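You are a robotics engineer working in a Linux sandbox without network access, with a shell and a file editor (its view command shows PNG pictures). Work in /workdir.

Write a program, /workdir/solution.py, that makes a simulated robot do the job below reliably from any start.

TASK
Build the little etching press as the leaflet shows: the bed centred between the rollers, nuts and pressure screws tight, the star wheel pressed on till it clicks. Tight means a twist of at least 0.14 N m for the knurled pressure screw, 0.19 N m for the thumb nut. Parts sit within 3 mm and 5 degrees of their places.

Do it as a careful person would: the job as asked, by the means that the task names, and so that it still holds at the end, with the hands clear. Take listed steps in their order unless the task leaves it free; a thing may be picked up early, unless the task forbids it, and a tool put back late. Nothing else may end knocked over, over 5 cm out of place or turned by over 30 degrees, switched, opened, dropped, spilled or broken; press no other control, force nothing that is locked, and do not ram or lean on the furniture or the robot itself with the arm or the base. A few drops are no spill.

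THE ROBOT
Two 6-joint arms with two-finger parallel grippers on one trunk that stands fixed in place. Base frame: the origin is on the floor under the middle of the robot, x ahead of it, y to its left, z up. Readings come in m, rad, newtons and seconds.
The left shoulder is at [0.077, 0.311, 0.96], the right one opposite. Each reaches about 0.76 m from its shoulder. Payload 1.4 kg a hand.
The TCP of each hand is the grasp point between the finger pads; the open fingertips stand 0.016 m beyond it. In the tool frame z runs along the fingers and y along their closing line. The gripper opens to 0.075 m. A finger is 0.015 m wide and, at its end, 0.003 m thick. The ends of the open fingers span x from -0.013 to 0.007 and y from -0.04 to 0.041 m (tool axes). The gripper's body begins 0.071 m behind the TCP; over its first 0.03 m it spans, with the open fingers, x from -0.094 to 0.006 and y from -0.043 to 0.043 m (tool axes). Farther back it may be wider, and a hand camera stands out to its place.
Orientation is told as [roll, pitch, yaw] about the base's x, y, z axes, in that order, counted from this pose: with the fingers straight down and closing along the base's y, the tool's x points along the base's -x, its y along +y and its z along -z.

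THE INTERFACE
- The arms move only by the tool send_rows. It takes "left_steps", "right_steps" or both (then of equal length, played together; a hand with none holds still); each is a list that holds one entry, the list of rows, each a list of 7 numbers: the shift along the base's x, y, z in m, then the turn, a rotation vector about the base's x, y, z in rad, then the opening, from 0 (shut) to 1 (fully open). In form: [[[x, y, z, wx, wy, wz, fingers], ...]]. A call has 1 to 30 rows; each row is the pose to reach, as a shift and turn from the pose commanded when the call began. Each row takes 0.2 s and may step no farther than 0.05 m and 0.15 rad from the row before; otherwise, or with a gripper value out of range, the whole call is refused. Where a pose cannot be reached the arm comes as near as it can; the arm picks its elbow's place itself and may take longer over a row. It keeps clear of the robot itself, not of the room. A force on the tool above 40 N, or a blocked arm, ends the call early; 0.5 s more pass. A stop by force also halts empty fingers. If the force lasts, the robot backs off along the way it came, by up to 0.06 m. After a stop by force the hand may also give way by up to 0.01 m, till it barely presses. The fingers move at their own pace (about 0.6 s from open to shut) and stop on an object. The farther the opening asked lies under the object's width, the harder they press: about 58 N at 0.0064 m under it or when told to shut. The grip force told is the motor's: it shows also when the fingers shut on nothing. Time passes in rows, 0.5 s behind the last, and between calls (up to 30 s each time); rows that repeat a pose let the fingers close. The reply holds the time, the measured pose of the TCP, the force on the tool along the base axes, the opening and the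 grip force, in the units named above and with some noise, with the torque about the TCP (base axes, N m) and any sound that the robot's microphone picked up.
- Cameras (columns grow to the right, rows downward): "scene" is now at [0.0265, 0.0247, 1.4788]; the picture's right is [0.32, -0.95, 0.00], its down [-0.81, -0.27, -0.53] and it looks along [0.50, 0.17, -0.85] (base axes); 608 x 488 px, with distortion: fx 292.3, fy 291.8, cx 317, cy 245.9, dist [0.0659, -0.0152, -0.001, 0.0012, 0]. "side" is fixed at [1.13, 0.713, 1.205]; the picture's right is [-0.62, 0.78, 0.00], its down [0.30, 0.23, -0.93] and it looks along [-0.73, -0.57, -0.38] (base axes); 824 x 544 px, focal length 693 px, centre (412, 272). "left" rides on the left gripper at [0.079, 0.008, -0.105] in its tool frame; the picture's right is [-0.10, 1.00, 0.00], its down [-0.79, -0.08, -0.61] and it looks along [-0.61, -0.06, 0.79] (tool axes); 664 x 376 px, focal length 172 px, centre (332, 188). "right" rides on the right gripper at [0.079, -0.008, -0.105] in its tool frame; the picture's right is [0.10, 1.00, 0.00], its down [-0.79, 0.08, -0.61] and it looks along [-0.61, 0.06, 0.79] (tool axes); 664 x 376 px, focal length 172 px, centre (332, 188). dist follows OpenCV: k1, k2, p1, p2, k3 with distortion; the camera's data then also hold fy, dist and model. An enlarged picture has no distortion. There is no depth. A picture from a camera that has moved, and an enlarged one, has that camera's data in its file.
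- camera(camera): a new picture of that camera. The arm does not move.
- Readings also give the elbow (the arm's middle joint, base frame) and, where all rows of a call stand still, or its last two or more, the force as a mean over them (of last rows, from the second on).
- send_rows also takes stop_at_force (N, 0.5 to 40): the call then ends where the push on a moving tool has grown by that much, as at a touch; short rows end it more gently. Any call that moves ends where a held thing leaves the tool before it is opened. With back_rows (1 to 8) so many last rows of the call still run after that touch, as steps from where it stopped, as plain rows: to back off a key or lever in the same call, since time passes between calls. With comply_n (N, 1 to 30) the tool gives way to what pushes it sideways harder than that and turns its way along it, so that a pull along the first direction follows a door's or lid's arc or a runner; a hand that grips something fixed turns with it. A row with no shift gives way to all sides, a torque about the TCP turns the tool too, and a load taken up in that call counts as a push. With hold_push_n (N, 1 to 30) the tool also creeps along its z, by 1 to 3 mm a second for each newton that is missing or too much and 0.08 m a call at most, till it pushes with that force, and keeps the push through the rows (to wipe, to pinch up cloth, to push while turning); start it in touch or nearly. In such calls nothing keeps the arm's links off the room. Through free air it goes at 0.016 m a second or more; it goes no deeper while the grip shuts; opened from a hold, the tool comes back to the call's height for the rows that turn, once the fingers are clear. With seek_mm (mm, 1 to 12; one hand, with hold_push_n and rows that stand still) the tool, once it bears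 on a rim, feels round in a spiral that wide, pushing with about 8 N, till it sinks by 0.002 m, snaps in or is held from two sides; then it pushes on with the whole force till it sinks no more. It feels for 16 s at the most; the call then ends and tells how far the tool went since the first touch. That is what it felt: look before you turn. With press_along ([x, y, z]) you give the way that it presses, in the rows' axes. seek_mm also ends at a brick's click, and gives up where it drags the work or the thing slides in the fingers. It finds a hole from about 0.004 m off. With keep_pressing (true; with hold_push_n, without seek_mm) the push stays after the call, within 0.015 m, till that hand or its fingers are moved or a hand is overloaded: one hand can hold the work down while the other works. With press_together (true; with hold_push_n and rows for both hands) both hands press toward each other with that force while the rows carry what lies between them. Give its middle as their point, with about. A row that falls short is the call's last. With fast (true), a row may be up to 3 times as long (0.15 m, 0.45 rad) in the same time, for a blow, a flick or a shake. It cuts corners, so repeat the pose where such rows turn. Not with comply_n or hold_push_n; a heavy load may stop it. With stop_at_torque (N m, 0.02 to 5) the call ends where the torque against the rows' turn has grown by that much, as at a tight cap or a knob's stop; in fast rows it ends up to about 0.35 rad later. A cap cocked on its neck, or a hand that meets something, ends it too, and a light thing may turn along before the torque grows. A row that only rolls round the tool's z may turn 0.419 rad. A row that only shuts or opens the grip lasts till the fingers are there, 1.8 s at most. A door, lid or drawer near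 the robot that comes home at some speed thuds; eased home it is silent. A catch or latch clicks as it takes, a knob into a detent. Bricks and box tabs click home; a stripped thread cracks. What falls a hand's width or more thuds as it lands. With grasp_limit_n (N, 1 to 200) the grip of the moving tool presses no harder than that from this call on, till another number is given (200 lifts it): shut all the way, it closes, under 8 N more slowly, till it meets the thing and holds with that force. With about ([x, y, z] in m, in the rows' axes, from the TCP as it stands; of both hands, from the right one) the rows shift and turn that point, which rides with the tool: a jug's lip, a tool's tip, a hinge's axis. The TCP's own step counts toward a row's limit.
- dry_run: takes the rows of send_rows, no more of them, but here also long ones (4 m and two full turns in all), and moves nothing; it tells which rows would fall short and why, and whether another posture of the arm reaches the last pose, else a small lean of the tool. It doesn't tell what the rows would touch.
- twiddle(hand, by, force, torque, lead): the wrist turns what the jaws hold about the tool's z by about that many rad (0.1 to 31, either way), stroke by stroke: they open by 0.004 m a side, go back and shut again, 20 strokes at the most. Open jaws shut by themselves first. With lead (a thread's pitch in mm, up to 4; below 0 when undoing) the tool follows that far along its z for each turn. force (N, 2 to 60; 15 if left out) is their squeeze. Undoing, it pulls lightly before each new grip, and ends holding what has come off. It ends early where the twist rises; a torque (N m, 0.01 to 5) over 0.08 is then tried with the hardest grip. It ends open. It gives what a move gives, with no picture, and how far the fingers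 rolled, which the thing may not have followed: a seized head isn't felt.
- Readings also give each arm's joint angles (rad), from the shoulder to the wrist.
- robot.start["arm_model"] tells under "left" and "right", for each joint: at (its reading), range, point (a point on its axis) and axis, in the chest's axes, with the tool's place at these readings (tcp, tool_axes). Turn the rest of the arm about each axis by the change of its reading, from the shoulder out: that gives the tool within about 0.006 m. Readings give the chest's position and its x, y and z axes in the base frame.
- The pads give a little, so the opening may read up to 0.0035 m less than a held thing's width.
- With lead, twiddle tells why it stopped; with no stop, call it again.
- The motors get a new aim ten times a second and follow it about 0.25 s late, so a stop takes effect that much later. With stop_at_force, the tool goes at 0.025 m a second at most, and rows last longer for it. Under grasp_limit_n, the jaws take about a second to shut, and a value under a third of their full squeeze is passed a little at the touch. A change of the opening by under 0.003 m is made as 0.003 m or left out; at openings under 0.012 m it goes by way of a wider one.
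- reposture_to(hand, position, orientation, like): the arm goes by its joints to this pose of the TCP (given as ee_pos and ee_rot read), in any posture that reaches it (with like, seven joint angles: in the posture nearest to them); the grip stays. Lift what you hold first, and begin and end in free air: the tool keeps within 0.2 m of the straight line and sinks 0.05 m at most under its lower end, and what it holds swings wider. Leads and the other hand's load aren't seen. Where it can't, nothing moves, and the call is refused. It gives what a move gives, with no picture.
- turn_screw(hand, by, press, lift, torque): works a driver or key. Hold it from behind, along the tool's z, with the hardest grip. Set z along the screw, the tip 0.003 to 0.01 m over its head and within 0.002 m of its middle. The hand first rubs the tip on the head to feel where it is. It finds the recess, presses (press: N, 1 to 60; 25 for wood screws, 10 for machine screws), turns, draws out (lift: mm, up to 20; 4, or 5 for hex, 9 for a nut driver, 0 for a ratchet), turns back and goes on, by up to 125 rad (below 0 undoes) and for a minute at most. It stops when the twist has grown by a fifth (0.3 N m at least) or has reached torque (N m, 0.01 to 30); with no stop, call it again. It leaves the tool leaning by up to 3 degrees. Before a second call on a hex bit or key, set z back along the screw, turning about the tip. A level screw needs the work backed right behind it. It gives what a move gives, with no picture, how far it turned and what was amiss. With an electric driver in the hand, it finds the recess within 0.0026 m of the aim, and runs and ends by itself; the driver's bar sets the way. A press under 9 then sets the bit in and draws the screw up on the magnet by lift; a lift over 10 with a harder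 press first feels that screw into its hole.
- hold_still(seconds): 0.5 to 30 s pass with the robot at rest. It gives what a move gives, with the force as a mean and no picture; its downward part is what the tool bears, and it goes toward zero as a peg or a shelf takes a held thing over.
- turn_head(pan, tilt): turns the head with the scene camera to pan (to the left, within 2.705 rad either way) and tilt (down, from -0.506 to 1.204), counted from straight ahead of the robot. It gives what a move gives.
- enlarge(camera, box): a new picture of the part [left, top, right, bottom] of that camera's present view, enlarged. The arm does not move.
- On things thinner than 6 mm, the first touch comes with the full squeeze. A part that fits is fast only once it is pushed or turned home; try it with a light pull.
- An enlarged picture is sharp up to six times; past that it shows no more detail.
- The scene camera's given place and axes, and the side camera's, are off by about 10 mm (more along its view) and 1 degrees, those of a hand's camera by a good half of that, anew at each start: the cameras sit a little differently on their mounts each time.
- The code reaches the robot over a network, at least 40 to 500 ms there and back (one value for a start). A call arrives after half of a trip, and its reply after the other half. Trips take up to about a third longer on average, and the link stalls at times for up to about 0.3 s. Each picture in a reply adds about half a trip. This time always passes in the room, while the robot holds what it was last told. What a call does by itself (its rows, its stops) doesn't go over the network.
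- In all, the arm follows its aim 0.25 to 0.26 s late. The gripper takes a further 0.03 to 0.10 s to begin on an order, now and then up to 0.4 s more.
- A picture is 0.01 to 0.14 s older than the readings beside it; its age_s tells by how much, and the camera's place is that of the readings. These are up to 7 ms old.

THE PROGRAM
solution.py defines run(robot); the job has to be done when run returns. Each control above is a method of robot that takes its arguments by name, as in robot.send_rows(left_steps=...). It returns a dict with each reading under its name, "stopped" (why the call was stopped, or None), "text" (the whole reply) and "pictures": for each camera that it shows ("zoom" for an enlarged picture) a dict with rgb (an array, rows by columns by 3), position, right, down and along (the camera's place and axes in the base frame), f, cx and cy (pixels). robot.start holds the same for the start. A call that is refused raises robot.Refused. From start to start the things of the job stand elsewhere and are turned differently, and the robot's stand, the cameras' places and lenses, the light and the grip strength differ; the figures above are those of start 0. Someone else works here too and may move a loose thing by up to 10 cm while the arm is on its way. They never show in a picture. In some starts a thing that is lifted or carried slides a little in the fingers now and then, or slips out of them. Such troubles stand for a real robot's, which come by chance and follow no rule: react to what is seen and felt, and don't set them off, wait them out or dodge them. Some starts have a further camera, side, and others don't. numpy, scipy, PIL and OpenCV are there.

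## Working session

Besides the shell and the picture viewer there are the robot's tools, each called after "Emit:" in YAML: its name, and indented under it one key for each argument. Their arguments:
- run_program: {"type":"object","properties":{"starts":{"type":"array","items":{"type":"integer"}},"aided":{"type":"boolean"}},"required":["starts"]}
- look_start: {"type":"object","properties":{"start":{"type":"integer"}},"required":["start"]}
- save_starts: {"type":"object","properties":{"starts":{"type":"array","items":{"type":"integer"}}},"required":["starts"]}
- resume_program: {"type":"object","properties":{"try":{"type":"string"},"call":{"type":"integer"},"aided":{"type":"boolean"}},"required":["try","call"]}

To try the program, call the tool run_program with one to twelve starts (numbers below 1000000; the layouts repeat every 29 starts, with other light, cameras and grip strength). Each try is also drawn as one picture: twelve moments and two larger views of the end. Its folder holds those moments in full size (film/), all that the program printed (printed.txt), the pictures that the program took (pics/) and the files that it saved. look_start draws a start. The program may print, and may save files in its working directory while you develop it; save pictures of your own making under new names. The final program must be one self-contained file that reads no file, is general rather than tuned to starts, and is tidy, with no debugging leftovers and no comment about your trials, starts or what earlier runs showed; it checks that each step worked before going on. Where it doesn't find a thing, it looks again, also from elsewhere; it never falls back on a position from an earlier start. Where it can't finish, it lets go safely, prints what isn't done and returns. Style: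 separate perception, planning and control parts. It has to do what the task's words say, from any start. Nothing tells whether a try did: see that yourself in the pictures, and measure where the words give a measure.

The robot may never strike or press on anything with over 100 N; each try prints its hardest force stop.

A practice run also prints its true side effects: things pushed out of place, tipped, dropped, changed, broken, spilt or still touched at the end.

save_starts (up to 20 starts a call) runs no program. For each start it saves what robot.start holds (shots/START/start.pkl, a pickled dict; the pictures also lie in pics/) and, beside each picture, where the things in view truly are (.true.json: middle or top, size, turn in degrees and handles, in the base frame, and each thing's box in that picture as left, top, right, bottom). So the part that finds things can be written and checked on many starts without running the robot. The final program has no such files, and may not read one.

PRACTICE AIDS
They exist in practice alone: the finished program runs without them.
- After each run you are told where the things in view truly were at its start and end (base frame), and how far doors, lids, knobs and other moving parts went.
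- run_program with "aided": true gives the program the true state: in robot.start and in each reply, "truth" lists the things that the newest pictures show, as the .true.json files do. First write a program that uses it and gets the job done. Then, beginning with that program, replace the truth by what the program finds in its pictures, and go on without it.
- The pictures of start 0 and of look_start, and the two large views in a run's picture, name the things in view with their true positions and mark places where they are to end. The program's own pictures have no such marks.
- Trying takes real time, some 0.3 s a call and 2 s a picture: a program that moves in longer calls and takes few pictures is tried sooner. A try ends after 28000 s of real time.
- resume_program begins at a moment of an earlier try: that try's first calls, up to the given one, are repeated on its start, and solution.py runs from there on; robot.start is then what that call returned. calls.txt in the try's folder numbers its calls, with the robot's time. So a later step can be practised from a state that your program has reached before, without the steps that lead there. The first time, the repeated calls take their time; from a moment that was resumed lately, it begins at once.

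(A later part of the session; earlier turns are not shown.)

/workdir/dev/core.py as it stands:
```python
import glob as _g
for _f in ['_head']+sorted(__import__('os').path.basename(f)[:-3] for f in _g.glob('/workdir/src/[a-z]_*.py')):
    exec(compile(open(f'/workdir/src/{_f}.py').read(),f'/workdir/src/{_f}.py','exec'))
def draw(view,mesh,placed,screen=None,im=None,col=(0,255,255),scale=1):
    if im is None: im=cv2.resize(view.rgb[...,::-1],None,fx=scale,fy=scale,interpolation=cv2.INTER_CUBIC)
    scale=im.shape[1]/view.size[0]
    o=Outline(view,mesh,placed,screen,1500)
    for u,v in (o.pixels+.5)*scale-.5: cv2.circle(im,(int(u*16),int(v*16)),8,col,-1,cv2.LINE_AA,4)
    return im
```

```bash
cd /workdir && cat src/l_worker.py
```

```text
# ======================================================================================
# Control: taking parts and seating them
# ======================================================================================
class Mishap(Exception):
    """A move that did not work out."""


ENTRY_GAP, SUNK, HARDEST_GRIP = 0.0035, 0.0035, 200
LEANS = (0, -0.6, 0.6, -1, 1)
SEATED_PLAY = variances([0.002] * 3, [0.02] * 3)
PICK_SLACK = slackness((1, 1, 1), (2, 2, 2))
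WEIGHTS = {DRIVE_ROLLER: 2.6, PRESSURE_ROLLER: 2.6, BED: 1.5}


class Worker:
    """The robot's two arms and its eyes at the bench."""

    def __init__(self, robot):
        self.calibration = Calibration(robot.start)
        self.bench = Bench(self.calibration)
        self.eyes = Eyes(robot, self.calibration, self.bench)
        self.arms = {hand: Arm(robot, hand, self.calibration) for hand in HANDS}

    @property
    def chains(self):
        return {hand: arm.chain for hand, arm in self.arms.items()}

    def move(self, arm, goal, opening=None, spare=0.0):
        """Goes to a posture, over the things on the table."""
        balls = hand_balls(arm.hand, max(arm.width, opening or 0))
        if arm.held:
            balls = np.concatenate([balls, solid_balls(placed_solids(arm.held.kind, arm.grip))])
        path = self.bench.room().route(arm.chain, arm.q, goal, balls + [0, 0, 0, spare])
        if not arm.glide(path, opening=opening):
            raise Mishap(f"the {arm.hand} arm was stopped on its way: {arm.stopped}")

    def park(self, arm):
        if np.abs(arm.q - parked(arm.chain)).max() > 0.15:
            self.move(arm, parked(arm.chain))

    def park_both(self):
        for arm in self.arms.values():
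            self.park(arm)

    def travel(self, arm, goal, opening=None, spare=0.0):
        """Moves one arm to the work once the other is out of the way."""
        for other in self.arms.values():
            if other is not arm:
                self.park(other)
        self.move(arm, goal, opening, spare)

    def prepare(self):
        """Finds the stand, learns the errors of arms and cameras from views of it, and finds the parts."""
        bench, eyes = self.bench, self.eyes
        for arm in self.arms.values():
            arm.glide(densified(arm.chain, [arm.q, parked(arm.chain)], 0.01))
        eyes.turn_head(0.1, 1.0)
        if not eyes.find_stand():
            raise Mishap("the stand is not in sight")
        for arm in self.arms.values():
            views = viewpoints(arm.chain, self.calibration.mount(arm.hand), bench.room(),
                               apply(bench.stand, STAND.middle), (0.27, 0.33), bench.table + 0.21)
            for q, opening in zip(varied(views, arm.q, 6), (0.075, 0.055, 0.035, 0.02, 0.045, 0.075)):
                self.travel(arm, q, opening, 0.015)
                eyes.track_fingers(arm)
                eyes.track_stand(eyes.shot_of(arm, STAND, bench.stand, 0.02))
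            self.park(arm)
        self.calibration.pin_stand()
        self.look_round()

    def look_round(self):
        """With the arms out of sight, brings the bench up to date from the head."""
        eyes = self.eyes
        self.park_both()
        if eyes.follow_stand(None) is None and not eyes.find_stand_again():
            raise Mishap("the stand is not in sight")
        shots = eyes.overview()
        eyes.drop_moved(shots)
        eyes.add_missing(None, shots)
        eyes.add_carriers()
        self.bench.note_ground()

    def face(self, arm, target):
        """Brings the camera of an empty hand to where it has a good view of a point; tells whether it could."""
        q = None if arm.held else lookout(self.bench, arm.chain, self.calibration.mount(arm.hand), target)
        if q is not None:
            self.travel(arm, q, FULL_OPENING, 0.01)
        return q is not None

    def look_into(self, seat):
        """Looks from the head and from the hands for a lost part in a seat; gives its pose on the stand, or None."""
        for arm in (None, *self.arms.values()):
            if arm is None or self.face(arm, apply(self.bench.stand @ seat.at, seat.kind.bounds[-1] * EZ)):
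                height = self.eyes.in_seat(arm, seat)
                if height is not None:
                    return moved(seat.at, height * seat.out)
        return None

    def search(self):
        """Looks with the hands' cameras for the parts that are lacking, first behind the stand."""
        bench = self.bench
        targets = [apply(bench.stand, point) for point in ((0.17, 0, 0), (0.1, 0.14, 0), (0.1, -0.14, 0))]
        targets += [(x, y, bench.table) for x, y in ((0.55, -0.3), (0.55, 0.35), (0.33, -0.1), (0.33, 0.2))]
        for target, arm in itertools.product(np.array(targets), self.arms.values()):
            if not bench.lacking():
                break
            if self.face(arm, target):
                shot = self.eyes.shot(arm, target + np.array(list(itertools.product((-0.12, 0.12), (-0.12, 0.12), [0]))))
                self.eyes.add_missing(arm, [shot])

    def recover(self):
        """After a mishap: lets go of what is not truly held, draws the hands away and looks again."""
        for arm in self.arms.values():
            if arm.held:
                arm.set_fingers(0.0)
            if arm.held and arm.width < 0.004:
                self.bench.things.remove(arm.held)
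                arm.held, arm.load = None, (np.zeros(3), 0.0)
            if arm.tool[2, 3] < self.bench.table + 0.25:
                arm.set_fingers(0.0 if arm.held else max(arm.width + RELEASE_SPARE, 0.03))
                arm.straight(arm.chain.tool(raised(arm.chain, arm.q, arm.tool[2, 3] + 0.03)), 0.01, free=False)
        self.look_round()

    def sees_grip(self, arm):
        return self.eyes.in_hand(arm, self.eyes.shot_of(arm, arm.held.kind, arm.tool @ arm.grip))

    def take(self, transfer):
        """Picks up a loose part; returns the arm that holds it."""
        arm, thing, grasp, kind = self.arms[transfer.hand], transfer.thing, transfer.grasp, transfer.thing.kind
        log('TRANSFER', kind.name, transfer.hand, transfer.worth, 'makeshift' * transfer.makeshift, None if transfer.spot is None else transfer.spot[:2, 3], 'tilt', math.acos(-transfer.grasp[2, 2]) / DEG)
        planned = thing.at @ grasp
        self.travel(arm, arm.chain.joints(moved(planned, PICK_HOVER * EZ)), transfer.opening)
        for height, look in ((0.022, self.eyes.relocate), (0.0, self.eyes.confirm), (0.0, self.eyes.confirm)):
            if not look(arm, thing):
                self.bench.things.remove(thing)
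                raise Mishap(f"the {kind.name} is not where it was")
            grasp = min(kind.alike @ grasp, key=lambda g: apart(thing.at @ g, planned)[1])
            goal = moved(thing.at @ grasp, height * EZ)
            if apart(goal, planned)[1] > 0.25:
                raise Mishap(f"the {kind.name} does not lie as it seemed to")
            if apart(goal, arm.tool)[0] > 0.004:
                arm.straight(goal, 0.01)
            arm.settle(goal, PINCH, PICK_SLACK, 4 if height == 0 else 0)
            log('take',height,(pose_twist(inverse(goal)@arm.tool)*1000).round(1),arm.force)
        arm.set_fingers(0.0, grasp_limit_n=HARDEST_GRIP)
        log('width',arm.width,arm.force)
        least, most = (0.008, 0.04) if transfer.makeshift else (kind.width - 0.005, kind.width + 0.003)
        if not least < arm.width < most:
            raise Mishap(f"the fingers missed the {kind.name}")
        arm.held, arm.grip, thing.carried = thing, inverse(arm.tool) @ thing.at, True
        arm.load = apply(arm.grip, kind.middle), WEIGHTS.get(kind, 0.0)
        goal = moved(arm.tool, PICK_HOVER * EZ)
        arm.straight(goal, 0.01)
        log('lifted',(pose_twist(inverse(goal)@arm.tool)*1000).round(1),arm.force,arm.moment,(arm.q-arm.chain.joints(goal))*1000)
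        if arm.width < 0.004 or not self.sees_grip(arm) and not transfer.makeshift:
            raise Mishap(f"the {kind.name} is not in the hand")
        return arm

    def set_down(self, arm, spot):
        """Leaves the held part at a spot on the table."""
        kind = arm.held.kind
        grasps = kind.alike @ inverse(arm.grip)
        goal = spot @ grasps[middling(resting_ease(self.bench.room(), arm.chain, spot, grasps, arm.width + RELEASE_SPARE))]
        self.travel(arm, arm.chain.joints(moved(goal, PICK_HOVER * EZ)))
        arm.straight(moved(goal, 0.006 * EZ), 0.01)
        arm.straight(moved(goal, -0.004 * EZ), 0.004, free=False)
        log('down',(pose_twist(inverse(goal)@arm.tool)*1000).round(1),arm.force)
        thing = self.release(arm, PICK_HOVER * EZ)
        thing.at, thing.rest = spot, min(kind.rests, key=lambda rest: abs(rest.axes[2, 2] - spot[2, 2]) + rest.lift)
        if not self.eyes.relocate(arm, thing, 0.02):
            self.bench.things.remove(thing)
            raise Mishap(f"the {kind.name} did not stay where it was put")

    def seen_stand(self, arm):
        stand = self.eyes.follow_stand(arm)
        if stand is None:
            raise Mishap("the stand is not where it was")
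        return stand

    def sight(self, arm, seat, stand):
        """From one close picture the grip anew, and the stand's pose as it bears on the seat."""
        kind = seat.kind
        reach = np.maximum(np.abs(kind.bounds) * 1.3, 0.026) * np.sign(kind.bounds - kind.middle) * [1, 1, 0]
        around = apply(moved(stand @ seat.at, stand[:3, :3] @ seat.out * (seat.entry - 0.026)), reach)
        shot = self.eyes.shot(arm, np.concatenate([around, apply(arm.tool @ arm.grip, kind.bounds)]))
        if not self.eyes.in_hand(arm, shot):
            raise Mishap(f"the {kind.name} is not in the hand")
        shot.near[1] = kind.mesh.without_edges().at(inverse(self.calibration.mount(arm.hand)) @ arm.grip)
        seen = self.eyes.stand_nearby(shot, stand)
        if seen is None:
            return self.seen_stand(arm)
        return self.eyes.studs(shot, seen) if kind is NUT else seen

    def line_up(self, arm, seat, turn, stand, aside=np.zeros(3)):
        """Brings the held part to just before the seat's entry; returns the stand's pose as seen from there."""
        for _ in range(5):
            stand = self.sight(arm, seat, stand)
            out, point = stand[:3, :3] @ seat.out, arm.grip[:3, 3]
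            throat = moved(stand @ seat.at @ turn @ inverse(arm.grip), seat.throat * out + aside)
            before_it = seat.entry + ENTRY_GAP - seat.throat
            goal = arm.dipped(throat, point, -before_it) if seat.upright else moved(throat, before_it * out)
            log('line',rel(arm,seat,turn,stand,seat.entry+ENTRY_GAP))
            if not arm.reaches(goal):
                raise Mishap(f"the {seat.kind.name} has slid in the fingers")
            before = arm.tool
            if np.any(np.greater(apart(goal, arm.tool), (0.004, 0.15))):
                arm.straight(goal, 0.006 + 0.02 * apart(goal, arm.tool)[1])
            arm.settle(goal, point, slackness(*seat.slack, stand))
            log('  ->',rel(arm,seat,turn,stand,seat.entry+ENTRY_GAP))
            if norm(apply(before, point) - apply(arm.tool, point)) < 0.0025:
                break
        return stand

    def offset(self, arm, seat, stand):
        return (arm.tool @ arm.grip - stand @ seat.at)[:3, 3]

    def height(self, arm, seat, stand):
        """How far the held part is from its seat, along the way there."""
        return self.offset(arm, seat, stand) @ stand[:3, :3] @ seat.out

    def depthward(self, arm):
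        """The level direction along the hand camera's view, in which that measures worst."""
        return unit((arm.tool @ self.calibration.mount(arm.hand))[:3, 2] * [1, 1, 0])

    def asides(self, arm):
        """Shifts of the aim for one try after another."""
        deep = self.depthward(arm)
        return [(deep * far + np.cross(EZ, deep) * wide) / 1000 for far, wide in
                ((0, 0), (0, 0), (0, 0), (-0.9, 0), (0.9, 0), (0, 0.7), (0, -0.7), (-1.8, 0), (1.8, 0))]

    def bring(self, arm, seat):
        """Carries the held part to the seat's hover; returns the turn that it will sit in."""
        stand, turn = self.bench.stand, seating_turn(self.bench, arm.chain, seat, arm.grip)
        goal = moved(stand @ seat.at @ turn @ inverse(arm.grip), stand[:3, :3] @ seat.out * seat.hover)
        if not arm.reaches(goal):
            raise Mishap(f"the {seat.kind.name} has slid in the fingers")
        self.travel(arm, arm.chain.joints(goal))
        return turn

    def coax(self, arm, seat, stand, height):
        """Bears on the held part, straight down and to either side; tells whether it sank below a height."""
        for lean in LEANS:
            if self.height(arm, seat, stand) > height:
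                push = 3 * (lean * stand[:3, 0] - EZ)
                arm.press(moved(arm.tool, 0.0006 * push), arm.grip[:3, 3], push)
                log('coax', lean, self.height(arm, seat, stand) * 1000, arm.force)
        return self.height(arm, seat, stand) <= height

    def lower(self, arm, seat, turn, stand):
        """Lowers the held part in stages; tells whether it got as far as the hand can take it."""
        home, point = stand @ seat.at @ turn @ inverse(arm.grip), arm.grip[:3, 3]
        heights = np.arange(0, seat.fall + 0.004, 0.002)
        gaps_, _ = self.bench.room().clearance(arm.chain, arm.chain.joints(moved(home, heights[:, None] * EZ)),
                                               hand_balls(arm.hand, arm.width + RELEASE_SPARE))
        last = max(heights[gaps_ < 0.001] + 0.002, default=0) if seat.fall else 0
        drop = self.height(arm, seat, stand) - seat.throat + SUNK + 0.002
        arm.press(arm.dipped(arm.tool, point, drop), point, np.zeros(3), 4)
        log('dip',rel(arm,seat,turn,stand),arm.force)
        if not self.coax(arm, seat, stand, seat.throat - SUNK):
            return False
        for height in list(np.arange(seat.throat - 0.014, last + 0.008, -0.03)) + [last + 0.003]:
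            arm.straight(moved(home, height * EZ), 0.005, free=False, stop_at_force=10)
            log('lower',height,rel(arm,seat,turn,stand),arm.force)
            if not self.coax(arm, seat, stand, min(height + 0.008, seat.throat - SUNK - 0.004)):
                return False
        if seat.kind is BED:
            arm.settle(arm.dipped(home, point, -0.003), point, slackness(*seat.slack, stand), 3)
            arm.press(arm.dipped(arm.tool, point, self.height(arm, seat, stand) + 0.001), point, np.zeros(3))
            log('bed',rel(arm,seat,turn,stand),arm.force)
        for force in (0, 2, 4):
            if self.height(arm, seat, stand) > last + 0.001:
                arm.press(moved(home, last * EZ), point, -force * EZ)
                log('press',force,rel(arm,seat,turn,stand),arm.force)
        x, y, z = apply(inverse(stand @ seat.at), apply(arm.tool, point))
        return z < max(last, seat.fall) + 0.006 and math.hypot(x, y) < 0.007 and arm.width > seat.kind.width - 0.005

    def draw_back(self, arm, seat, stand):
        """Takes the held part out of the seat again, to a little before its entry."""
        out = stand[:3, :3] @ seat.out
        arm.straight(moved(arm.tool, (seat.entry + 0.007 - self.height(arm, seat, stand)) * out), 0.008, free=False)

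    def release(self, arm, way):
        """Opens the fingers a little and draws the hand back by a shift."""
        thing, arm.held, arm.load = arm.held, None, (np.zeros(3), 0.0)
        thing.at, thing.carried, thing.rest = arm.tool @ arm.grip, False, thing.kind.rests[0]
        arm.follow([arm.q], free=False, hold=0)
        arm.set_fingers(arm.width + RELEASE_SPARE + 0.001)
        arm.straight(moved(arm.tool, way), 0.012)
        return thing

    def set_in(self, arm, seat):
        """Lowers the held part into a seat where it rests by its weight."""
        turn = self.bring(arm, seat)
        stand = self.seen_stand(arm)
        for aside in self.asides(arm)[1:]:
            stand = self.line_up(arm, seat, turn, stand, aside)
            if self.lower(arm, seat, turn, stand):
                break
            self.draw_back(arm, seat, stand)
        else:
            raise Mishap(f"the {seat.kind.name} does not go in")
        thing = self.release(arm, seat.hover * EZ)
        thing.at, thing.fitted = seat.at, True
        self.true_up(arm, thing, seat)

    def survey(self, arm, thing, seat):
        """Where a camera sees a fitted part and its seat; one that doesn't show counts as where it was felt."""
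        home = self.seen_stand(arm) @ seat.at
        shot = self.eyes.shot_of(arm, thing.kind, home)
        screen = shot.screen(self.bench, thing.kind, home, [thing])
        at = self.eyes.closely(shot, thing.kind.mesh, home, SEATED_PLAY, screen, 0.012)
        log('seated', None if at is None else (pose_twist(inverse(home) @ at) * 1000).round(1))
        return home if at is None else pose(home[:3, :3], at[:3, 3]), home

    def true_up(self, arm, thing, seat):
        """While a part is seen to be off its seat, takes hold of it again and moves it there."""
        limits = [0.0016 if thing.kind is BED else 0.0035, 0.0035, 0.003]
        for _ in range(5):
            at, home = self.survey(arm, thing, seat)
            if (np.abs(apply(inverse(home), at[:3, 3])) < limits).all():
                thing.at = seat.at
                return
            transfer = regrasp(self.bench, self.chains, thing, at)
            if transfer is None:
                break
            arm = self.arms[transfer.hand]
            self.travel(arm, arm.chain.joints(moved(at @ transfer.grasp, PICK_HOVER * EZ)), transfer.opening)
            at, home = self.survey(arm, thing, seat)
            arm.straight(at @ transfer.grasp, 0.01)
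            arm.settle(at @ transfer.grasp, PINCH, PICK_SLACK)
            arm.set_fingers(0.0, grasp_limit_n=HARDEST_GRIP)
            for force in (0, 1, 2, 4, 6):
                at, home = self.survey(arm, thing, seat)
                way = home[:3, :3] @ (apply(inverse(home), at[:3, 3]) * ([-1, 0, 0] if thing.kind is BED else -1))
                if norm(way) < 0.5 * limits[0]:
                    break
                arm.press(moved(arm.tool, way), PINCH, force * unit(way))
            arm.follow([arm.q], free=False, hold=0)
            arm.set_fingers(transfer.opening)
            arm.straight(moved(arm.tool, PICK_HOVER * EZ), 0.012)
        raise Mishap(f"the {thing.kind.name} does not sit true")
```

```bash
cd /workdir && cat dev/harness.py && cat src/n_wheel.py src/o_job.py && ls dev
```

```text
"""dev only: logging of fits, state snapshots for resume_program"""
import core,os,pickle,io,time,json,sys
from core import *
LOG=[None];N=[0];T0=time.time();ROBOT=[None]
def log(*a):
    if a==(None,): return
    if LOG[0] is None: LOG[0]=open('log.txt','a')
    r=ROBOT[0]
    print(f'[{r.calls if r else 0:4d} {r.t if r else 0:6.1f} {time.time()-T0:4.0f}]',*[np.round(x,2).tolist() if isinstance(x,np.ndarray) else f'{x:.3f}' if isinstance(x,float) else x for x in a],file=LOG[0],flush=True)
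core.log=log
SEEN={}
def watch(T):
    for t in T:
        if t['name'] in ('press stand','press bed'):
            v=np.r_[np.array(t['centre'])*1000,t['yaw']];o=SEEN.get(t['name'])
            if (o is None or np.abs(v-o).max()>1.5) and (t['name']=='press stand' or abs(v[2]-841)<2): log('MOVED',t['name'],v);SEEN[t['name']]=v
class Abort(BaseException): pass
class Counted:
    def __init__(s,r,calls=0): s._r=r;s.calls=calls;s.t=r.start.get('time_s',0);s.start=r.start;s.Refused=r.Refused;s.truth=r.start.get('truth')
    def __getattr__(s,n):
        f=getattr(s._r,n)
        def g(**k):
            out=f(**k);s.calls+=1;s.t=out.get('time_s',s.t)
            if out.get('truth') is not None: s.truth=out['truth'];watch(s.truth)
            for key in out:
                if 'out of reach' in key: log('SHORT',key[:5],out[key])
            if out.get('stopped'): log('STOP',out['stopped'])
            for l in out.get('text','').split('\n') if n!='enlarge' else ():
                if l and not l.startswith(('left','right','time_s','chest','head pan')) and not out.get('stopped'): log('TEXT',l[:200])
            odd=[k for k in out if not k.startswith(('left','right','time_s','chest','head pan','text','pictures','stopped','truth'))]
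            return out
        return g
def save(shot,mesh,placed,screen,tag,fit=None):
    os.makedirs('ov',exist_ok=True);N[0]+=1
    im=draw(shot,mesh,placed,screen);cv2.putText(im,tag,(4,im.shape[0]-8),0,.6,(255,255,255),2)
    cv2.imwrite(f'ov/{N[0]:04d}.jpg',im,[1,88]);return N[0]
_track=Eyes.track
def track(s,shot,mesh,predict,play,screen,sure=SURE):
    before=predict(s.calibration.state);f=_track(s,shot,mesh,predict,play,screen,sure)
    tag=f'{shot.name} {f.score:.2f} n{f.count} f{shot.f:.0f}'
    log('track',save(shot,mesh,f.placed,screen,tag),tag,'innov',(pose_twist(inverse(before)@f.placed)*1000).round(1),'resid',(pose_twist(inverse(predict(s.calibration.state))@f.placed)*1000).round(1));return f
Eyes.track=track
_lying=Eyes.lying
def lying(s,shot,kind,rest,guesses,radius,without=(),*a,**k):
    r=_lying(s,shot,kind,rest,guesses,radius,without,*a,**k)
    if (shot.f>1000 or shot.name!='scene') and (r.score>.45 or len(guesses)<4 and not rest.turn.any()):
        tag=f'{shot.name} {kind.name} r{norm(rest.turn)/DEG:.0f} {r.score:.2f} e{r.evidence:.0f} f{shot.f:.0f}'
        log('lying',save(shot,kind.mesh,inverse(shot.camera)@r.at,shot.screen(s.bench,kind,r.at,without),tag),tag,(r.at[:3,3]*1000).round(1),'%.1f'%(yaw_of(r.at)/DEG))
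    return r
Eyes.lying=lying
KINDS={k.name:k for k in PARTS+(STAND,HOLDER,CRADLE)}
SEATS=[s for g in LEAFLET for s in g]
def snapshot(obj,name):
    if name=='mishap': name+=str(ROBOT[0].calls);MISHAPS.append(len(obj.done))
    class P(pickle.Pickler):
        def persistent_id(s,o): return 'robot' if isinstance(o,Counted) else o.name if isinstance(o,Kind) else 'seat%d'%SEATS.index(o) if isinstance(o,Seat) else None
    with open(f'state_{name}.pkl','wb') as f: P(f).dump((ROBOT[0].calls,obj))
    log('SNAPSHOT',name,'call',ROBOT[0].calls)
    if MISHAPS.count(len(obj.done))>=4 or 'stop%s'%name in open('/workdir/dev/flags.txt').read().split(): raise Abort
MISHAPS=[]
def restore(path):
    class U(pickle.Unpickler):
        def persistent_load(s,i): return ROBOT[0] if i=='robot' else SEATS[int(i[4:])] if i.startswith('seat') else KINDS[i]
    calls,obj=U(open(path,'rb')).load()
    if ROBOT[0]: ROBOT[0].calls=calls
    return obj
def wrap_robot(r): ROBOT[0]=Counted(r);return ROBOT[0]
def start_number(): return int(os.getcwd().split('start')[-1].split('_')[0])
def compare(bench):
    from layouts import layout
    L=layout(start_number());S=[m for k,m in L if k is STAND][0];W=S@inverse(bench.stand)
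    log('stand err',(pose_twist(inverse(S)@bench.stand)*1000).round(1))
    for k,m in L:
        c=[W@t.at for t in bench.things if t.kind is k]
        if k is STAND: continue
        if not c: log('MISSING',k.name,m[:3,3]);continue
        a=min(c,key=lambda a:norm(apply(a,k.middle)-apply(m,k.middle)));log(' ',k.name,((apply(a,k.middle)-apply(m,k.middle))*1000).round(1),'%.1f'%(wrap(yaw_of(a)-yaw_of(m),math.pi)/DEG))
_closely=Eyes.closely
def closely(s,shot,mesh,at,spread,screen,radius):
    fits=[];_r=core.refine
    def refine(*a,**k): fits.append(_r(*a,**k));return fits[-1]
    core.refine=refine
    try: r=_closely(s,shot,mesh,at,spread,screen,radius)
    finally: core.refine=_r
    f=max(fits,key=lambda f:f.score);name=[k.name for k in KINDS.values() if k.mesh is mesh]
    tag=f'{shot.name} {name[0] if name else ""} {f.score:.2f} n{f.count} f{shot.f:.0f}'
    log('close',save(shot,mesh,f.placed if r is None else inverse(shot.camera)@r,screen,tag),tag,None if r is None else (pose_twist(inverse(at)@r)*1000).round(1));return r
Eyes.closely=closely
def resumed():
    """the snapshot named in /workdir/dev/resume.txt, if this run begins later than time 0"""
    if ROBOT[0].start.get('time_s',0)<1: return None
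    path=open('/workdir/dev/resume.txt').read().strip();log('RESUME',path);return restore(path)
_follow=Arm.follow
def follow(s,postures,opening=None,lead=0.0,free=True,hold=1,**o):
    q0=s.q;r=_follow(s,postures,opening,lead,free,hold,**o);f=lambda v:' '.join('%5.0f'%x for x in v*1000)
    with open('moves.txt','a') as F: print(ROBOT[0].calls,s.hand[0],len(postures),int(free),'q',f(s.q),'| step',f(postures[-1]-q0),'| err',f(s.q-postures[-1]),'| bias',f(s.bias),file=F)
    return r
Arm.follow=follow

def truth(w,arm,seat,tag):
    r=ROBOT[0]
    if r.start.get('truth') is None and r.truth is None or tag not in open('/workdir/dev/flags.txt').read().split(): return
    at=w.bench.stand@seat.at;w.eyes.shot_of(arm,seat.kind,at,.012)
    T=[t for t in (r.truth or []) if seat.kind.name.split()[-1] in t['name'] and norm(np.array(t['centre'])-apply(at,seat.kind.middle))<.04 and 'holder' not in t['name']]
    log('TRUTH',tag,[(t['centre'],t['yaw'],t['tilt']) for t in T],'F',arm.force,'M',arm.moment,'w %.4f'%arm.width,arm.reply[arm.hand+'_grasp_force'])
core.truth=truth

def rel(arm,seat,turn,stand,h=0): return (pose_twist(inverse(stand@seat.at@shift(z=h))@arm.tool@arm.grip@inverse(turn))*1000).round(1)
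core.rel=rel

core.snapshot=snapshot;core.compare=compare
def main(robot):
    robot=wrap_robot(robot);old=resumed()
    if old is not None:
        def init(s,r): s.__dict__.update(old.__dict__)
        core.Builder.__init__=init
    try:
        if 'exp' in open('/workdir/dev/flags.txt').read().split():
            import exp;return exp.main(old)
        core.run(robot)
    except Abort: log('ABORT')
    except Exception:
        import traceback;log(traceback.format_exc());raise
# ======================================================================================
# Control: pushing. One hand pushes the star wheel on while the other holds the stand from the far side.
# ======================================================================================
WHEEL_PUSHES = (6, 12, 18, 24, 29, 34, 38, 42)
STAND_FRICTION, FLEX_A_NEWTON = 9, 0.0002


def clicks(arm):
    return "click" in arm.heard or "snap" in arm.heard


def lean_on_stand(worker, arm):
    """Brings the shut fingers to the stand's side; returns the tool's pose there, or None if that can't be."""
    tool, out = brace(worker.bench, arm.chain), side_of(arm.hand) * worker.bench.stand[:3, 1]
    if tool is not None:
        worker.move(arm, arm.chain.joints(moved(tool, 0.035 * out)), 0.002)
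        arm.straight(moved(tool, 0.008 * out), 0.01)
        arm.settle(moved(tool, 0.008 * out), FINGERTIP, slackness((2, 3, 2), (5, 5, 5)), 2)
        arm.press(moved(tool, -0.002 * out), FINGERTIP, -2 * out, 5)
        log('brace', (apply(inverse(worker.bench.stand), apply(arm.tool, FINGERTIP)) * 1000).round(1), arm.force, tool[:3, 2])
    return tool


def slide_stand(worker, goal):
    """Slides the stand sideways to a pose, bit by bit and with no more force than that takes."""
    stand = worker.bench.stand
    way = apply(inverse(stand), goal[:3, 3])[1]
    if abs(way) < 0.005:
        return
    arm, along = worker.arms["left" if way < 0 else "right"], np.sign(way) * stand[:3, 1]
    worker.park_both()
    tool, force, gone = lean_on_stand(worker, arm), 5, 0.0
    if tool is None:
        raise Mishap("no hand can slide the stand")
    while gone - FLEX_A_NEWTON * force < abs(way) - 0.002 and force < 30:
        arm.press(moved(tool, (gone + 0.005) * along), FINGERTIP, force * along)
        step = (apply(arm.tool, FINGERTIP) - apply(tool, FINGERTIP)) @ along - gone
        gone, force = gone + step, force + 1.5 * (step < 0.003) - 1.0 * (step > 0.008)
        log('slide', force, (apply(inverse(stand), apply(arm.tool, FINGERTIP)) * 1000).round(1), arm.force)
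    gone -= FLEX_A_NEWTON * force
    arm.press(moved(tool, gone * along), FINGERTIP, np.zeros(3))
    arm.straight(moved(tool, (gone - 0.035) * along), 0.012)
    worker.calibration.doubt_stand([0.005, 0.005, 0, 0.04], moved(stand, gone * along))
    worker.look_round()
    log('slid', way, (pose_twist(inverse(stand) @ worker.bench.stand) * 1000).round(1))


def enter_wheel(worker, arm, seat, turn):
    """Slips the held wheel over the end of the shaft; returns the stand's pose as seen from there."""
    stand = worker.seen_stand(arm)
    for aside in worker.asides(arm):
        out = stand[:3, :3] @ seat.out
        stand = worker.line_up(arm, seat, turn, stand, aside - out * (aside @ out))
        truth(worker, arm, seat, 'before')
        goal = moved(arm.tool, (seat.entry - 0.007 - worker.height(arm, seat, stand)) * out)
        for force in (0, 3):
            arm.press(goal, arm.grip[:3, 3], -force * out, 4)
            log('enter', force, rel(arm, seat, turn, stand), arm.force)
        stand = worker.sight(arm, seat, stand)
        log('seen', rel(arm, seat, turn, stand))
        truth(worker, arm, seat, 'entered')
        if worker.height(arm, seat, stand) < seat.entry - 0.004:
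            return stand
        worker.draw_back(arm, seat, stand)
    raise Mishap("the star wheel does not find the shaft")


def push_wheel(arm, other, home, brace_tool, out):
    """Pushes harder and harder, with the other hand taking up the force; tells whether the wheel clicked."""
    point, clicked = arm.grip[:3, 3], clicks(arm)
    for force in WHEEL_PUSHES:
        if brace_tool is not None and force > STAND_FRICTION:
            other.press(brace_tool, FINGERTIP, (force - STAND_FRICTION) * out)
        ran = arm.press(home, point, -force * out, 4, hold=2)
        log('push', force, (pose_twist(inverse(home @ arm.grip) @ arm.tool @ arm.grip) * 1000).round(1), arm.force, other.force, arm.heard)
        clicked = clicked or clicks(arm) or clicks(other)
        if clicked or not ran:
            break
    arm.press(home, point, -STAND_FRICTION * out)
    if brace_tool is not None:
        other.press(brace_tool, FINGERTIP, np.zeros(3))
    arm.press(home, point, np.zeros(3))
    return clicked


def press_wheel_on(worker, arm, seat):
    """Pushes the held wheel onto the shaft until it clicks."""
    other = next(a for a in worker.arms.values() if a is not arm)
    turn = worker.bring(arm, seat)
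    brace_tool = lean_on_stand(worker, other)
    out = worker.bench.stand[:3, :3] @ seat.out
    try:
        stand = enter_wheel(worker, arm, seat, turn)
        for _ in range(3):
            if push_wheel(arm, other, stand @ seat.at @ turn @ inverse(arm.grip), brace_tool, out):
                break
            stand = worker.sight(arm, seat, worker.seen_stand(arm))
        else:
            if worker.height(arm, seat, stand) > 0.002:
                worker.draw_back(arm, seat, stand)
                raise Mishap("the star wheel does not click")
            print("the star wheel is seen to be home, but no click was heard")
    finally:
        if brace_tool is not None:
            other.straight(moved(brace_tool, -0.035 * out), 0.012)
    thing = worker.release(arm, 0.035 * out)
    thing.at, thing.fitted = seat.at, True
    truth(worker, arm, seat, 'released')
# ======================================================================================
# The job: the leaflet, step by step
# ======================================================================================
TRIES_A_STEP = 8


class Builder:
    """Fills the leaflet's seats in their order, and looks again after whatever goes amiss."""

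    def __init__(self, robot):
        self.worker = Worker(robot)
        self.bench = self.worker.bench
        self.done, self.home = [], None

    def holder(self):
        return next((arm for arm in self.worker.arms.values() if arm.held), None)

    def put_aside(self, arm):
        spot = aside_spot(self.bench, arm.chain, arm.held, inverse(arm.grip), arm.width)
        self.worker.set_down(arm, spot)

    def make_room(self):
        """Brings out the parts that the press will hem in, with the stand slid aside meanwhile if need be."""
        worker, bench = self.worker, self.bench
        for kind in (BLOCK, BRIDGE, NUT, WHEEL):
            seats, later = [s for group in LEAFLET for s in group if s.kind is kind], foreseen(bench, kind, self.home)
            for thing in bench.loose(kind):
                if hemmed_in(later, worker.chains, thing):
                    log('HEMMED', kind.name, thing.at[:2, 3])
                    slide_stand(worker, roomier_stand(bench, worker.chains, thing))
                    transfer = thing in bench.things and staging_transfer(bench, worker.chains, seats, [thing], later)
                    if not transfer:
                        raise Mishap(f"no hand gets at the {kind.name}")
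                    worker.set_down(worker.take(transfer), transfer.spot)
        if apart(bench.stand, self.home)[0] > 0.03:
            slide_stand(worker, self.home)

    def seek(self, seats):
        """Looks for a lost part: first in the seats that it was meant for, then all over the table."""
        bench, kind = self.bench, seats[0].kind
        for seat in seats + [RIGHT_SCREW] * (seats == [LEFT_SCREW]):
            if kind in bench.lacking() and seat.upright and not bench.occupant(seat):
                self.worker.park_both()
                at = self.worker.look_into(seat)
                if at is not None:
                    bench.things.append(Thing(kind, at, True) if seat in seats else Thing(kind, bench.stand @ at))
        if kind in bench.lacking():
            self.worker.search()

    def fetch(self, seats):
        """Takes a part for one of the seats in hand, moving it first if need be; returns the arm and the seat."""
        worker, bench, kind = self.worker, self.bench, seats[0].kind
        arm = self.holder()
        if arm:
            relay = [RIGHT_SCREW] * (seats == [LEFT_SCREW] and arm.hand == "right")
            seat = worker.sees_grip(arm) and (easiest_seat(bench, arm, seats) or easiest_seat(bench, arm, relay))
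            if seat in seats:
                return arm, seat
            if seat:
                put_on_thread(worker, arm, seat, for_good=False)
            else:
                self.put_aside(arm)
        if not bench.loose(kind):
            raise Mishap(f"no {kind.name} is in sight")
        for _ in range(6):
            plans = (direct_transfer, relay_transfer, staging_transfer, righting_transfer)
            transfer = next(filter(None, (plan(bench, worker.chains, seats) for plan in plans)), None)
            if transfer is None:
                self.make_room()
                break
            arm = worker.take(transfer)
            if transfer.seat in seats:
                return arm, transfer.seat
            if transfer.seat:
                put_on_thread(worker, arm, transfer.seat, for_good=False)
            else:
                worker.set_down(arm, transfer.spot)
        raise Mishap(f"no hand can bring a {kind.name} to its place")

    def advance(self, seats):
        """Fills one of the seats, or finishes the one that was begun."""
        worker, kind = self.worker, seats[0].kind
        self.seek(seats)
        seat = next((seat for seat in seats if self.bench.occupant(seat)), None)
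        if seat is None:
            arm, seat = self.fetch(seats)
            fit = put_on_thread if kind in THREADS else press_wheel_on if kind is WHEEL else Worker.set_in
            fit(worker, arm, seat)
        elif kind not in THREADS:
            worker.true_up(None, self.bench.occupant(seat), seat)
        if kind in THREADS:
            Turner(worker, self.bench.occupant(seat), seat).work()
        self.done.append(seat)
        log('DONE', kind.name, seat.at[:2, 3] * 1000)

    def centre_bed(self):
        self.worker.park_both()
        self.worker.true_up(None, self.bench.occupant(BED_SEAT), BED_SEAT)

    def persist(self, action):
        """Does something, and again after a new look at the bench if it goes amiss."""
        for tried in range(TRIES_A_STEP):
            try:
                if tried:
                    self.worker.recover()
                return action()
            except Mishap as mishap:
                log('MISHAP', mishap)
                log(snapshot(self, 'mishap'))
                print(f"trouble: {mishap}")
        raise Mishap("too many tries")

    def open_seats(self, seats):
        return [seat for seat in seats if seat not in self.done]

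    def build(self):
        if not self.bench.things:
            self.worker.prepare()
            log(compare(self.bench))
            self.worker.search()
            self.home = self.bench.stand
            log(snapshot(self, 'room'))
        if not self.done:
            with contextlib.suppress(Mishap):
                self.persist(self.make_room)
        for seats in LEAFLET:
            if LEFT_SCREW in self.open_seats(seats):
                self.persist(self.centre_bed)
            while self.open_seats(seats):
                log(snapshot(self, str(len(self.done))))
                self.persist(lambda: self.advance(self.open_seats(seats)))
        self.persist(self.centre_bed)

    def withdraw(self):
        """Leaves the hands empty and clear of the work."""
        if self.holder():
            self.put_aside(self.holder())
        self.worker.park_both()


def run(robot):
    builder = Builder(robot)
    for action in (builder.build, builder.withdraw):
        try:
            action()
        except Mishap as mishap:
            print(f"stopped: {mishap}")
    left = [seat.kind.name for seats in LEAFLET for seat in builder.open_seats(seats)]
    print("not done: " + ", ".join(left) if left else "the press is built")
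__pycache__
core.py
dry.pkl
ed.py
entered.pkl
exp.py
f1.py
f2.py
flags.txt
h1.py
h2.py
h3.py
harness.py
kin0.py
kin_data.pkl
layouts.py
lg.sh
lib0.py
m1.py
m10.py
m11.py
m12.py
m2.py
m3.py
m4.py
m5.py
m6.py
m7.py
m8.py
m9.py
mont.py
n1.py
n2.py
n3.py
n4.py
n5.py
off.py
ov.py
ovm.py
p1.py
p10.py
p2.py
p3.py
p4.py
p5.py
p6.py
p7.py
p8.py
p9.py
pfit.py
plot.py
q1.py
q2.py
r1.py
resume.txt
shapes_p.py
show.py
st.py
st2.py
stub.py
t1.py
t10.py
t11.py
t12.py
t13.py
t14.py
t15.py
t2.py
t3.py
t4.py
t5.py
t6.py
t7.py
t8.py
t9.py
top.py
v
vis.py
```

```bash
cd /workdir && cat src/m_threads.py; cat dev/exp.py | head -50
```

```text
# ======================================================================================
# Control: nuts and screws. The wrist can't stand over them, so the whole hand swings about the thread.
# ======================================================================================
class Thread:
    """In mm the pitch, how far over its seat the thread takes hold, and from where on it surely hasn't; tight in N m."""

    def __init__(self, pitch, catch, amiss, tight):
        self.pitch, self.catch, self.amiss, self.tight = pitch / 1000, catch / 1000, amiss / 1000, tight


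THREADS = {NUT: Thread(1.0, 6.2, 8, 0.19), SCREW: Thread(1.25, 6.7, 10, 0.14)}
QUICK_STEP, TURN_STEP, SLOW_STEP = 0.28, 0.2, 0.13
FIRST_TURN, HOLDING_TURN, SEATED = 45 * DEG, 20 * DEG, 0.001
TURN_GRIP, RESISTANCE = 36, 0.1
FEELING_REACH, IN_THE_MOUTH, THREAD_PLAY = 0.003, 0.0027, 0.0018


def dip_onto_thread(worker, arm, seat, turn, stand):
    """Lets the held nut or screw down from just over its thread, and bears on it lightly."""
    point = arm.grip[:3, 3]
    goal = arm.dipped(arm.tool, point, worker.height(arm, seat, stand) - seat.entry + 0.004)
    for force in (0, 1.5, 3):
        if worker.height(arm, seat, stand) > max(THREADS[seat.kind].catch, seat.entry - 0.003):
            arm.press(goal, point, -force * EZ)
            log('dip', force, rel(arm, seat, turn, stand), arm.force)


def feel_for_thread(worker, arm, seat, stand):
    """Draws the held part to and fro over the thread's end until it sinks in or is held from the sides.

    Gives the stand's pose and whether it came to that."""
    point, deep, off = arm.grip[:3, 3], worker.depthward(arm), worker.offset(arm, seat, stand)
    over = moved(arm.tool, deep * (off @ deep) / 2 - off * [1, 1, 0] - 0.001 * EZ)
    for way in (-deep, deep)[::1 if off @ deep > 0 else -1] * 2:
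        if off[2] < seat.entry - IN_THE_MOUTH:
            break
        arm.press(moved(over, FEELING_REACH * way), point, 2 * (way - EZ), 6)
        stand = worker.sight(arm, seat, stand)
        before, off = off, worker.offset(arm, seat, stand)
        log('felt', (off * 1000).round(1), arm.force)
        if norm((off - before)[:2]) < THREAD_PLAY and norm(off[:2]) < FEELING_REACH:
            return stand, True
    return stand, off[2] < seat.entry - IN_THE_MOUTH


def sink_to_thread(worker, arm, seat, turn, stand):
    """Lets a part that is on its stud or in its hole down to where the thread begins; tells whether it got there."""
    thread = THREADS[seat.kind]
    for force in (1.5, 3):
        if worker.height(arm, seat, stand) > thread.amiss - 0.0008:
            goal = moved(stand @ seat.at @ turn @ inverse(arm.grip), (thread.catch - 0.001) * EZ)
            arm.press(goal, arm.grip[:3, 3], -force * EZ)
            stand = worker.sight(arm, seat, stand)
            log('sink', rel(arm, seat, turn, stand), arm.force)
    return worker.height(arm, seat, stand) < thread.amiss


def start_thread(worker, arm):
    """Gives the held part a part of a turn; tells whether there was room for enough of it to take hold."""
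    point, yaw = arm.grip[:3, 3], heading(arm.tool)
    at = pose(position=apply(arm.tool, point))
    stroke = Stroke(worker.bench, arm.chain, arm.held, at, 0, (inverse(pose(rot_z(yaw), at[:3, 3])) @ arm.tool)[None])
    if not (stroke.worth and stroke.end < yaw < stroke.begin + 0.2):
        return False
    postures = arm.chain.joints(stroke.tools(at, swing(yaw, max(stroke.end, yaw - FIRST_TURN), SLOW_STEP)))
    arm.follow(postures, lead=np.array([arm.bend(q, point, -3 * EZ) for q in postures]), free=False)
    log('first turn', (yaw - stroke.end) / DEG)
    return yaw - stroke.end > HOLDING_TURN


def stands_pull(arm):
    """Whether the held part stays down under a light pull."""
    point, before = arm.grip[:3, 3], arm.tool
    arm.press(moved(before, 0.004 * EZ), point, 3 * EZ)
    rise = apply(arm.tool, point)[2] - apply(before, point)[2]
    log('pull', rise * 1000, arm.force)
    return rise < 0.005


def put_on_thread(worker, arm, seat, for_good=True):
    """Stands the held nut or screw on its thread and lets it go; for good, it first gets a part of a turn."""
    thread, turn = THREADS[seat.kind], worker.bring(arm, seat)
    stand = worker.seen_stand(arm)
    for aside in worker.asides(arm):
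        stand = worker.line_up(arm, seat, turn, stand, aside)
        dip_onto_thread(worker, arm, seat, turn, stand)
        stand = worker.sight(arm, seat, stand)
        log('seen', rel(arm, seat, turn, stand))
        stand, found = feel_for_thread(worker, arm, seat, stand)
        if found and sink_to_thread(worker, arm, seat, turn, stand) and not (for_good and start_thread(worker, arm)):
            break
        if for_good and stands_pull(arm):
            break
        worker.draw_back(arm, seat, stand)
    else:
        raise Mishap(f"the {seat.kind.name} does not find its thread")
    thing = worker.release(arm, TURN_HOVER * EZ)
    thing.at, thing.fitted = moved(seat.at if for_good else stand @ seat.at, thread.catch * EZ), for_good
    truth(worker, arm, seat, 'released')


class Turner:
    """Runs down and tightens a nut or a screw that is on its thread, with the hand that swings best there."""

    def __init__(self, worker, thing, seat):
        self.worker, self.thing, self.seat, self.thread = worker, thing, seat, THREADS[thing.kind]
        self.at = worker.bench.stand @ thing.at
        self.stroke = max((Stroke(worker.bench, chain, thing, self.at, self.height, thing.kind.grasps[:len(STEEP_TILTS)])
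                           for chain in worker.chains.values()), key=lambda stroke: stroke.worth)
        if not self.stroke.worth:
            raise Mishap(f"no hand can turn the {thing.kind.name}")
        self.arm, self.opening = worker.arms[self.stroke.hand], thing.kind.width + TURN_SPARE + 0.002
        self.middle, self.span = (self.stroke.begin + self.stroke.end) / 2, self.stroke.begin - self.stroke.end
        self.idle, self.deeper = [0.06], 0.0
        log('stroke', self.arm.hand, self.stroke.begin/DEG, self.stroke.end/DEG, math.acos(-self.stroke.grasp[2,2])/DEG)

    @property
    def height(self):
        return max(self.thing.at[2, 3] - self.seat.at[2, 3], 0)

    @property
    def barely_on(self):
        return self.height > self.thread.catch - 0.7 * self.thread.pitch

    def look(self, stand=None):
        """Measures where the part is, trusting its distance little; given the stand, how far it is over its seat."""
        kind, eyes = self.thing.kind, self.worker.eyes
        shot = eyes.shot_of(self.arm, kind, moved(self.at, -0.004 * EZ), 0.012)
        seen = eyes.closely(shot, kind.mesh, self.at, variances([0.0015, 0.0015, 0.003], [0.01, 0.01, 0.001]),
                            shot.screen(self.worker.bench, kind, self.at, [self.thing]), 0.008)
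        if seen is None or not eyes.coloured(shot, kind, seen):
            return False
        sight = unit(apply(seen, kind.solids[0][0][:3, 3]) - shot.camera[:3, 3])
        if stand is None:
            self.at = pose(self.at[:3, :3], seen[:3, 3] + 0.6 * sight * (sight @ (self.at - seen)[:3, 3]))
            return True
        nearby = eyes.stand_nearby(shot, stand)
        home = (stand if nearby is None else nearby) @ self.seat.at
        upward = EZ - 0.9 * sight * sight[2]
        height = upward @ (seen - home)[:3, 3] / upward[2]
        self.at, self.thing.at = moved(home, height * EZ), moved(self.seat.at, height * EZ)
        log('height', (apply(inverse(home), seen[:3, 3]) * 1000).round(1), height * 1000)
        return apart(seen, self.at)[0] < 0.008

    def inspect(self):
        """With the hand over the part, measures how far that still has to go."""
        arm = self.arm
        arm.set_fingers(self.opening)
        if apart(arm.tool, self.at)[0] < 0.06:
            arm.straight(moved(arm.tool, TURN_HOVER * EZ), 0.012)
        self.worker.travel(arm, arm.chain.joints(moved(self.stroke.tools(self.at, self.middle), TURN_HOVER * EZ)))
        stand = self.worker.seen_stand(arm)
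        self.at = stand @ self.thing.at
        if not self.look(stand):
            self.worker.bench.things.remove(self.thing)
            raise Mishap(f"the {self.thing.kind.name} is not on its thread")

    def swing_back(self, yaw):
        """Opens the fingers, swings the hand back to a heading and notes how deep the part lies between them."""
        arm = self.arm
        now = self.middle + wrap(heading(arm.tool) - self.middle)
        back = arm.chain.joints(self.stroke.tools(self.at, swing(now, yaw, QUICK_STEP)))
        arm.follow([arm.q, arm.q, *back], self.opening, fast=True)
        log('  back', ((apply(arm.tool, PINCH) - apply(self.stroke.tools(self.at, yaw), PINCH)) * 1000).round(1))
        self.look()
        arm.settle(self.stroke.tools(self.at, yaw), PINCH, slackness((3, 3, 2.5), (4, 4, 15)), 2)
        self.deeper = (apply(arm.tool, PINCH) - self.at[:3, 3]) @ rot_z(yaw)[:, 0]

    def turn(self, begin, end, grip):
        """Grips and turns; returns the twist beyond that of a free turn, or None if the fingers slid off."""
        arm, slowly = self.arm, self.barely_on
        tools = self.stroke.tools(self.at, swing(begin, end, SLOW_STEP if slowly else TURN_STEP), self.deeper)
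        forth = [arm.q] * (3 if arm.opening else 0) + list(arm.chain.joints(tools))
        push = np.array([arm.bend(q, PINCH, -2 * EZ * slowly) for q in forth])
        ran = arm.follow(forth, 0.0, push, free=False, fast=True, grasp_limit_n=grip)
        astray = apply(arm.tool, PINCH) - apply(tools[-1], PINCH)
        log('  forth', (begin - end) / DEG, (astray * 1000).round(1), 'F', arm.force, 'M', arm.moment[2], 'w %.4f' % arm.width, arm.reply[arm.hand + '_grasp_force'], 'h %.1f' % (self.height * 1000))
        truth(self.worker, arm, self.seat, 'turn' if self.height > 0.0003 else 'stop')
        drop = min(self.thread.pitch * (begin - end) / (2 * math.pi), self.height)
        self.at, self.thing.at = moved(self.at, -drop * EZ), moved(self.thing.at, -drop * EZ)
        if not ran or arm.width < self.thing.kind.width - 0.004 or norm(astray[:2]) > 0.009:
            return None
        twist = arm.moment[2] - np.median(self.idle)
        if twist < RESISTANCE:
            self.idle.append(arm.moment[2])
        return twist

    def turn_until(self, wanted, yaws, grip=TURN_GRIP):
        """One stroke with halts at the headings; tells whether the twist was reached, or gives None."""
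        self.swing_back(yaws[0])
        for begin, end in zip(yaws, yaws[1:]):
            twist = self.turn(begin, end, grip)
            if twist is None or twist > wanted:
                return None if twist is None else True
        return False

    def run_down(self):
        """Long strokes, near the seat bit by bit; tells whether the part then resists."""
        a_stroke = self.thread.pitch * self.span / (2 * math.pi)
        for _ in range(int((1.1 * self.height + 0.001) / a_stroke) + 1):
            bits = 1 if self.height > a_stroke + 0.0003 else int(self.span / (35 * DEG)) + 1
            resists = self.turn_until(RESISTANCE, np.linspace(self.stroke.begin, self.stroke.end, bits + 1))
            if resists is not False:
                return bool(resists) or self.height < SEATED
        return False

    def tighten(self):
        """Winds the wrist up in small steps; tells whether the twist got safely over the tight one."""
        yaws = self.middle + np.linspace(1, -1, 8) * min(0.2, self.span / 2)
        return any(self.turn_until(self.thread.tight + 0.07, yaws, grip) for grip in (40, 45, 50))

    def work(self):
        tight = 0
        for _ in range(8):
            self.inspect()
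            if self.height < min(tight, 2.5) * SEATED:
                self.thing.at = self.seat.at
                return
            self.arm.straight(self.stroke.tools(self.at, self.middle), 0.01)
            tight = tight + 1 if self.run_down() and self.tighten() else 0
        raise Mishap(f"the {self.thing.kind.name} does not get tight")
from harness import *
import harness
def main(old):
    robot=ROBOT[0];w=Worker(robot);rng=np.random.default_rng(1);out=[]
    for hand in HANDS:
        arm=w.arms[hand];s=side_of(hand)
        q0=arm.chain.joints(pose(tool_axes(-s*.3,30*DEG),(.42,s*.2,1.02)))
        arm.glide(densified(arm.chain,[arm.q,q0],.01))
        n=0
        while n<(450 if hand=='right' else 150):
            p=np.array([rng.uniform(.18,.5),s*rng.uniform(-.2,.35),rng.uniform(.75,1.05)])
            t=pose(tool_axes(arm.chain.bearing(p)+rng.uniform(-1.8,1.8),rng.uniform(-10,70)*DEG),p)
            q=joint_angles(hand,t)
            if joint_margin(q)<.1: continue
            L=link_poses(hand,q)
            if min(np.hypot(*m[:2,3]) for m in L[3:])>.3: continue
            n+=1;o=arm.command
            row=np.r_[t[:3,3]-o[:3,3],rotvec(t[:3,:3]@o[:3,:3].T),1].tolist()
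            r=robot._r.dry_run(**{hand+'_steps':[[row]]})
            out.append((hand,q,r['text']))
        if hand=='right':
            q=np.array([.97,.178,2.655,-.576,1.896,.334])
            for k in range(2):
                arm.glide(densified(arm.chain,[arm.q,q],.01));log(arm.reply['text'],arm.q-q,[k for k in arm.reply])
            arm.glide(densified(arm.chain,[arm.q,q0],.01));log(arm.reply['text'],(arm.q-q0)*1000)
        arm.glide(densified(arm.chain,[arm.q,parked(arm.chain)],.01))
    pickle.dump(out,open('/workdir/dev/dry.pkl','wb'))
```

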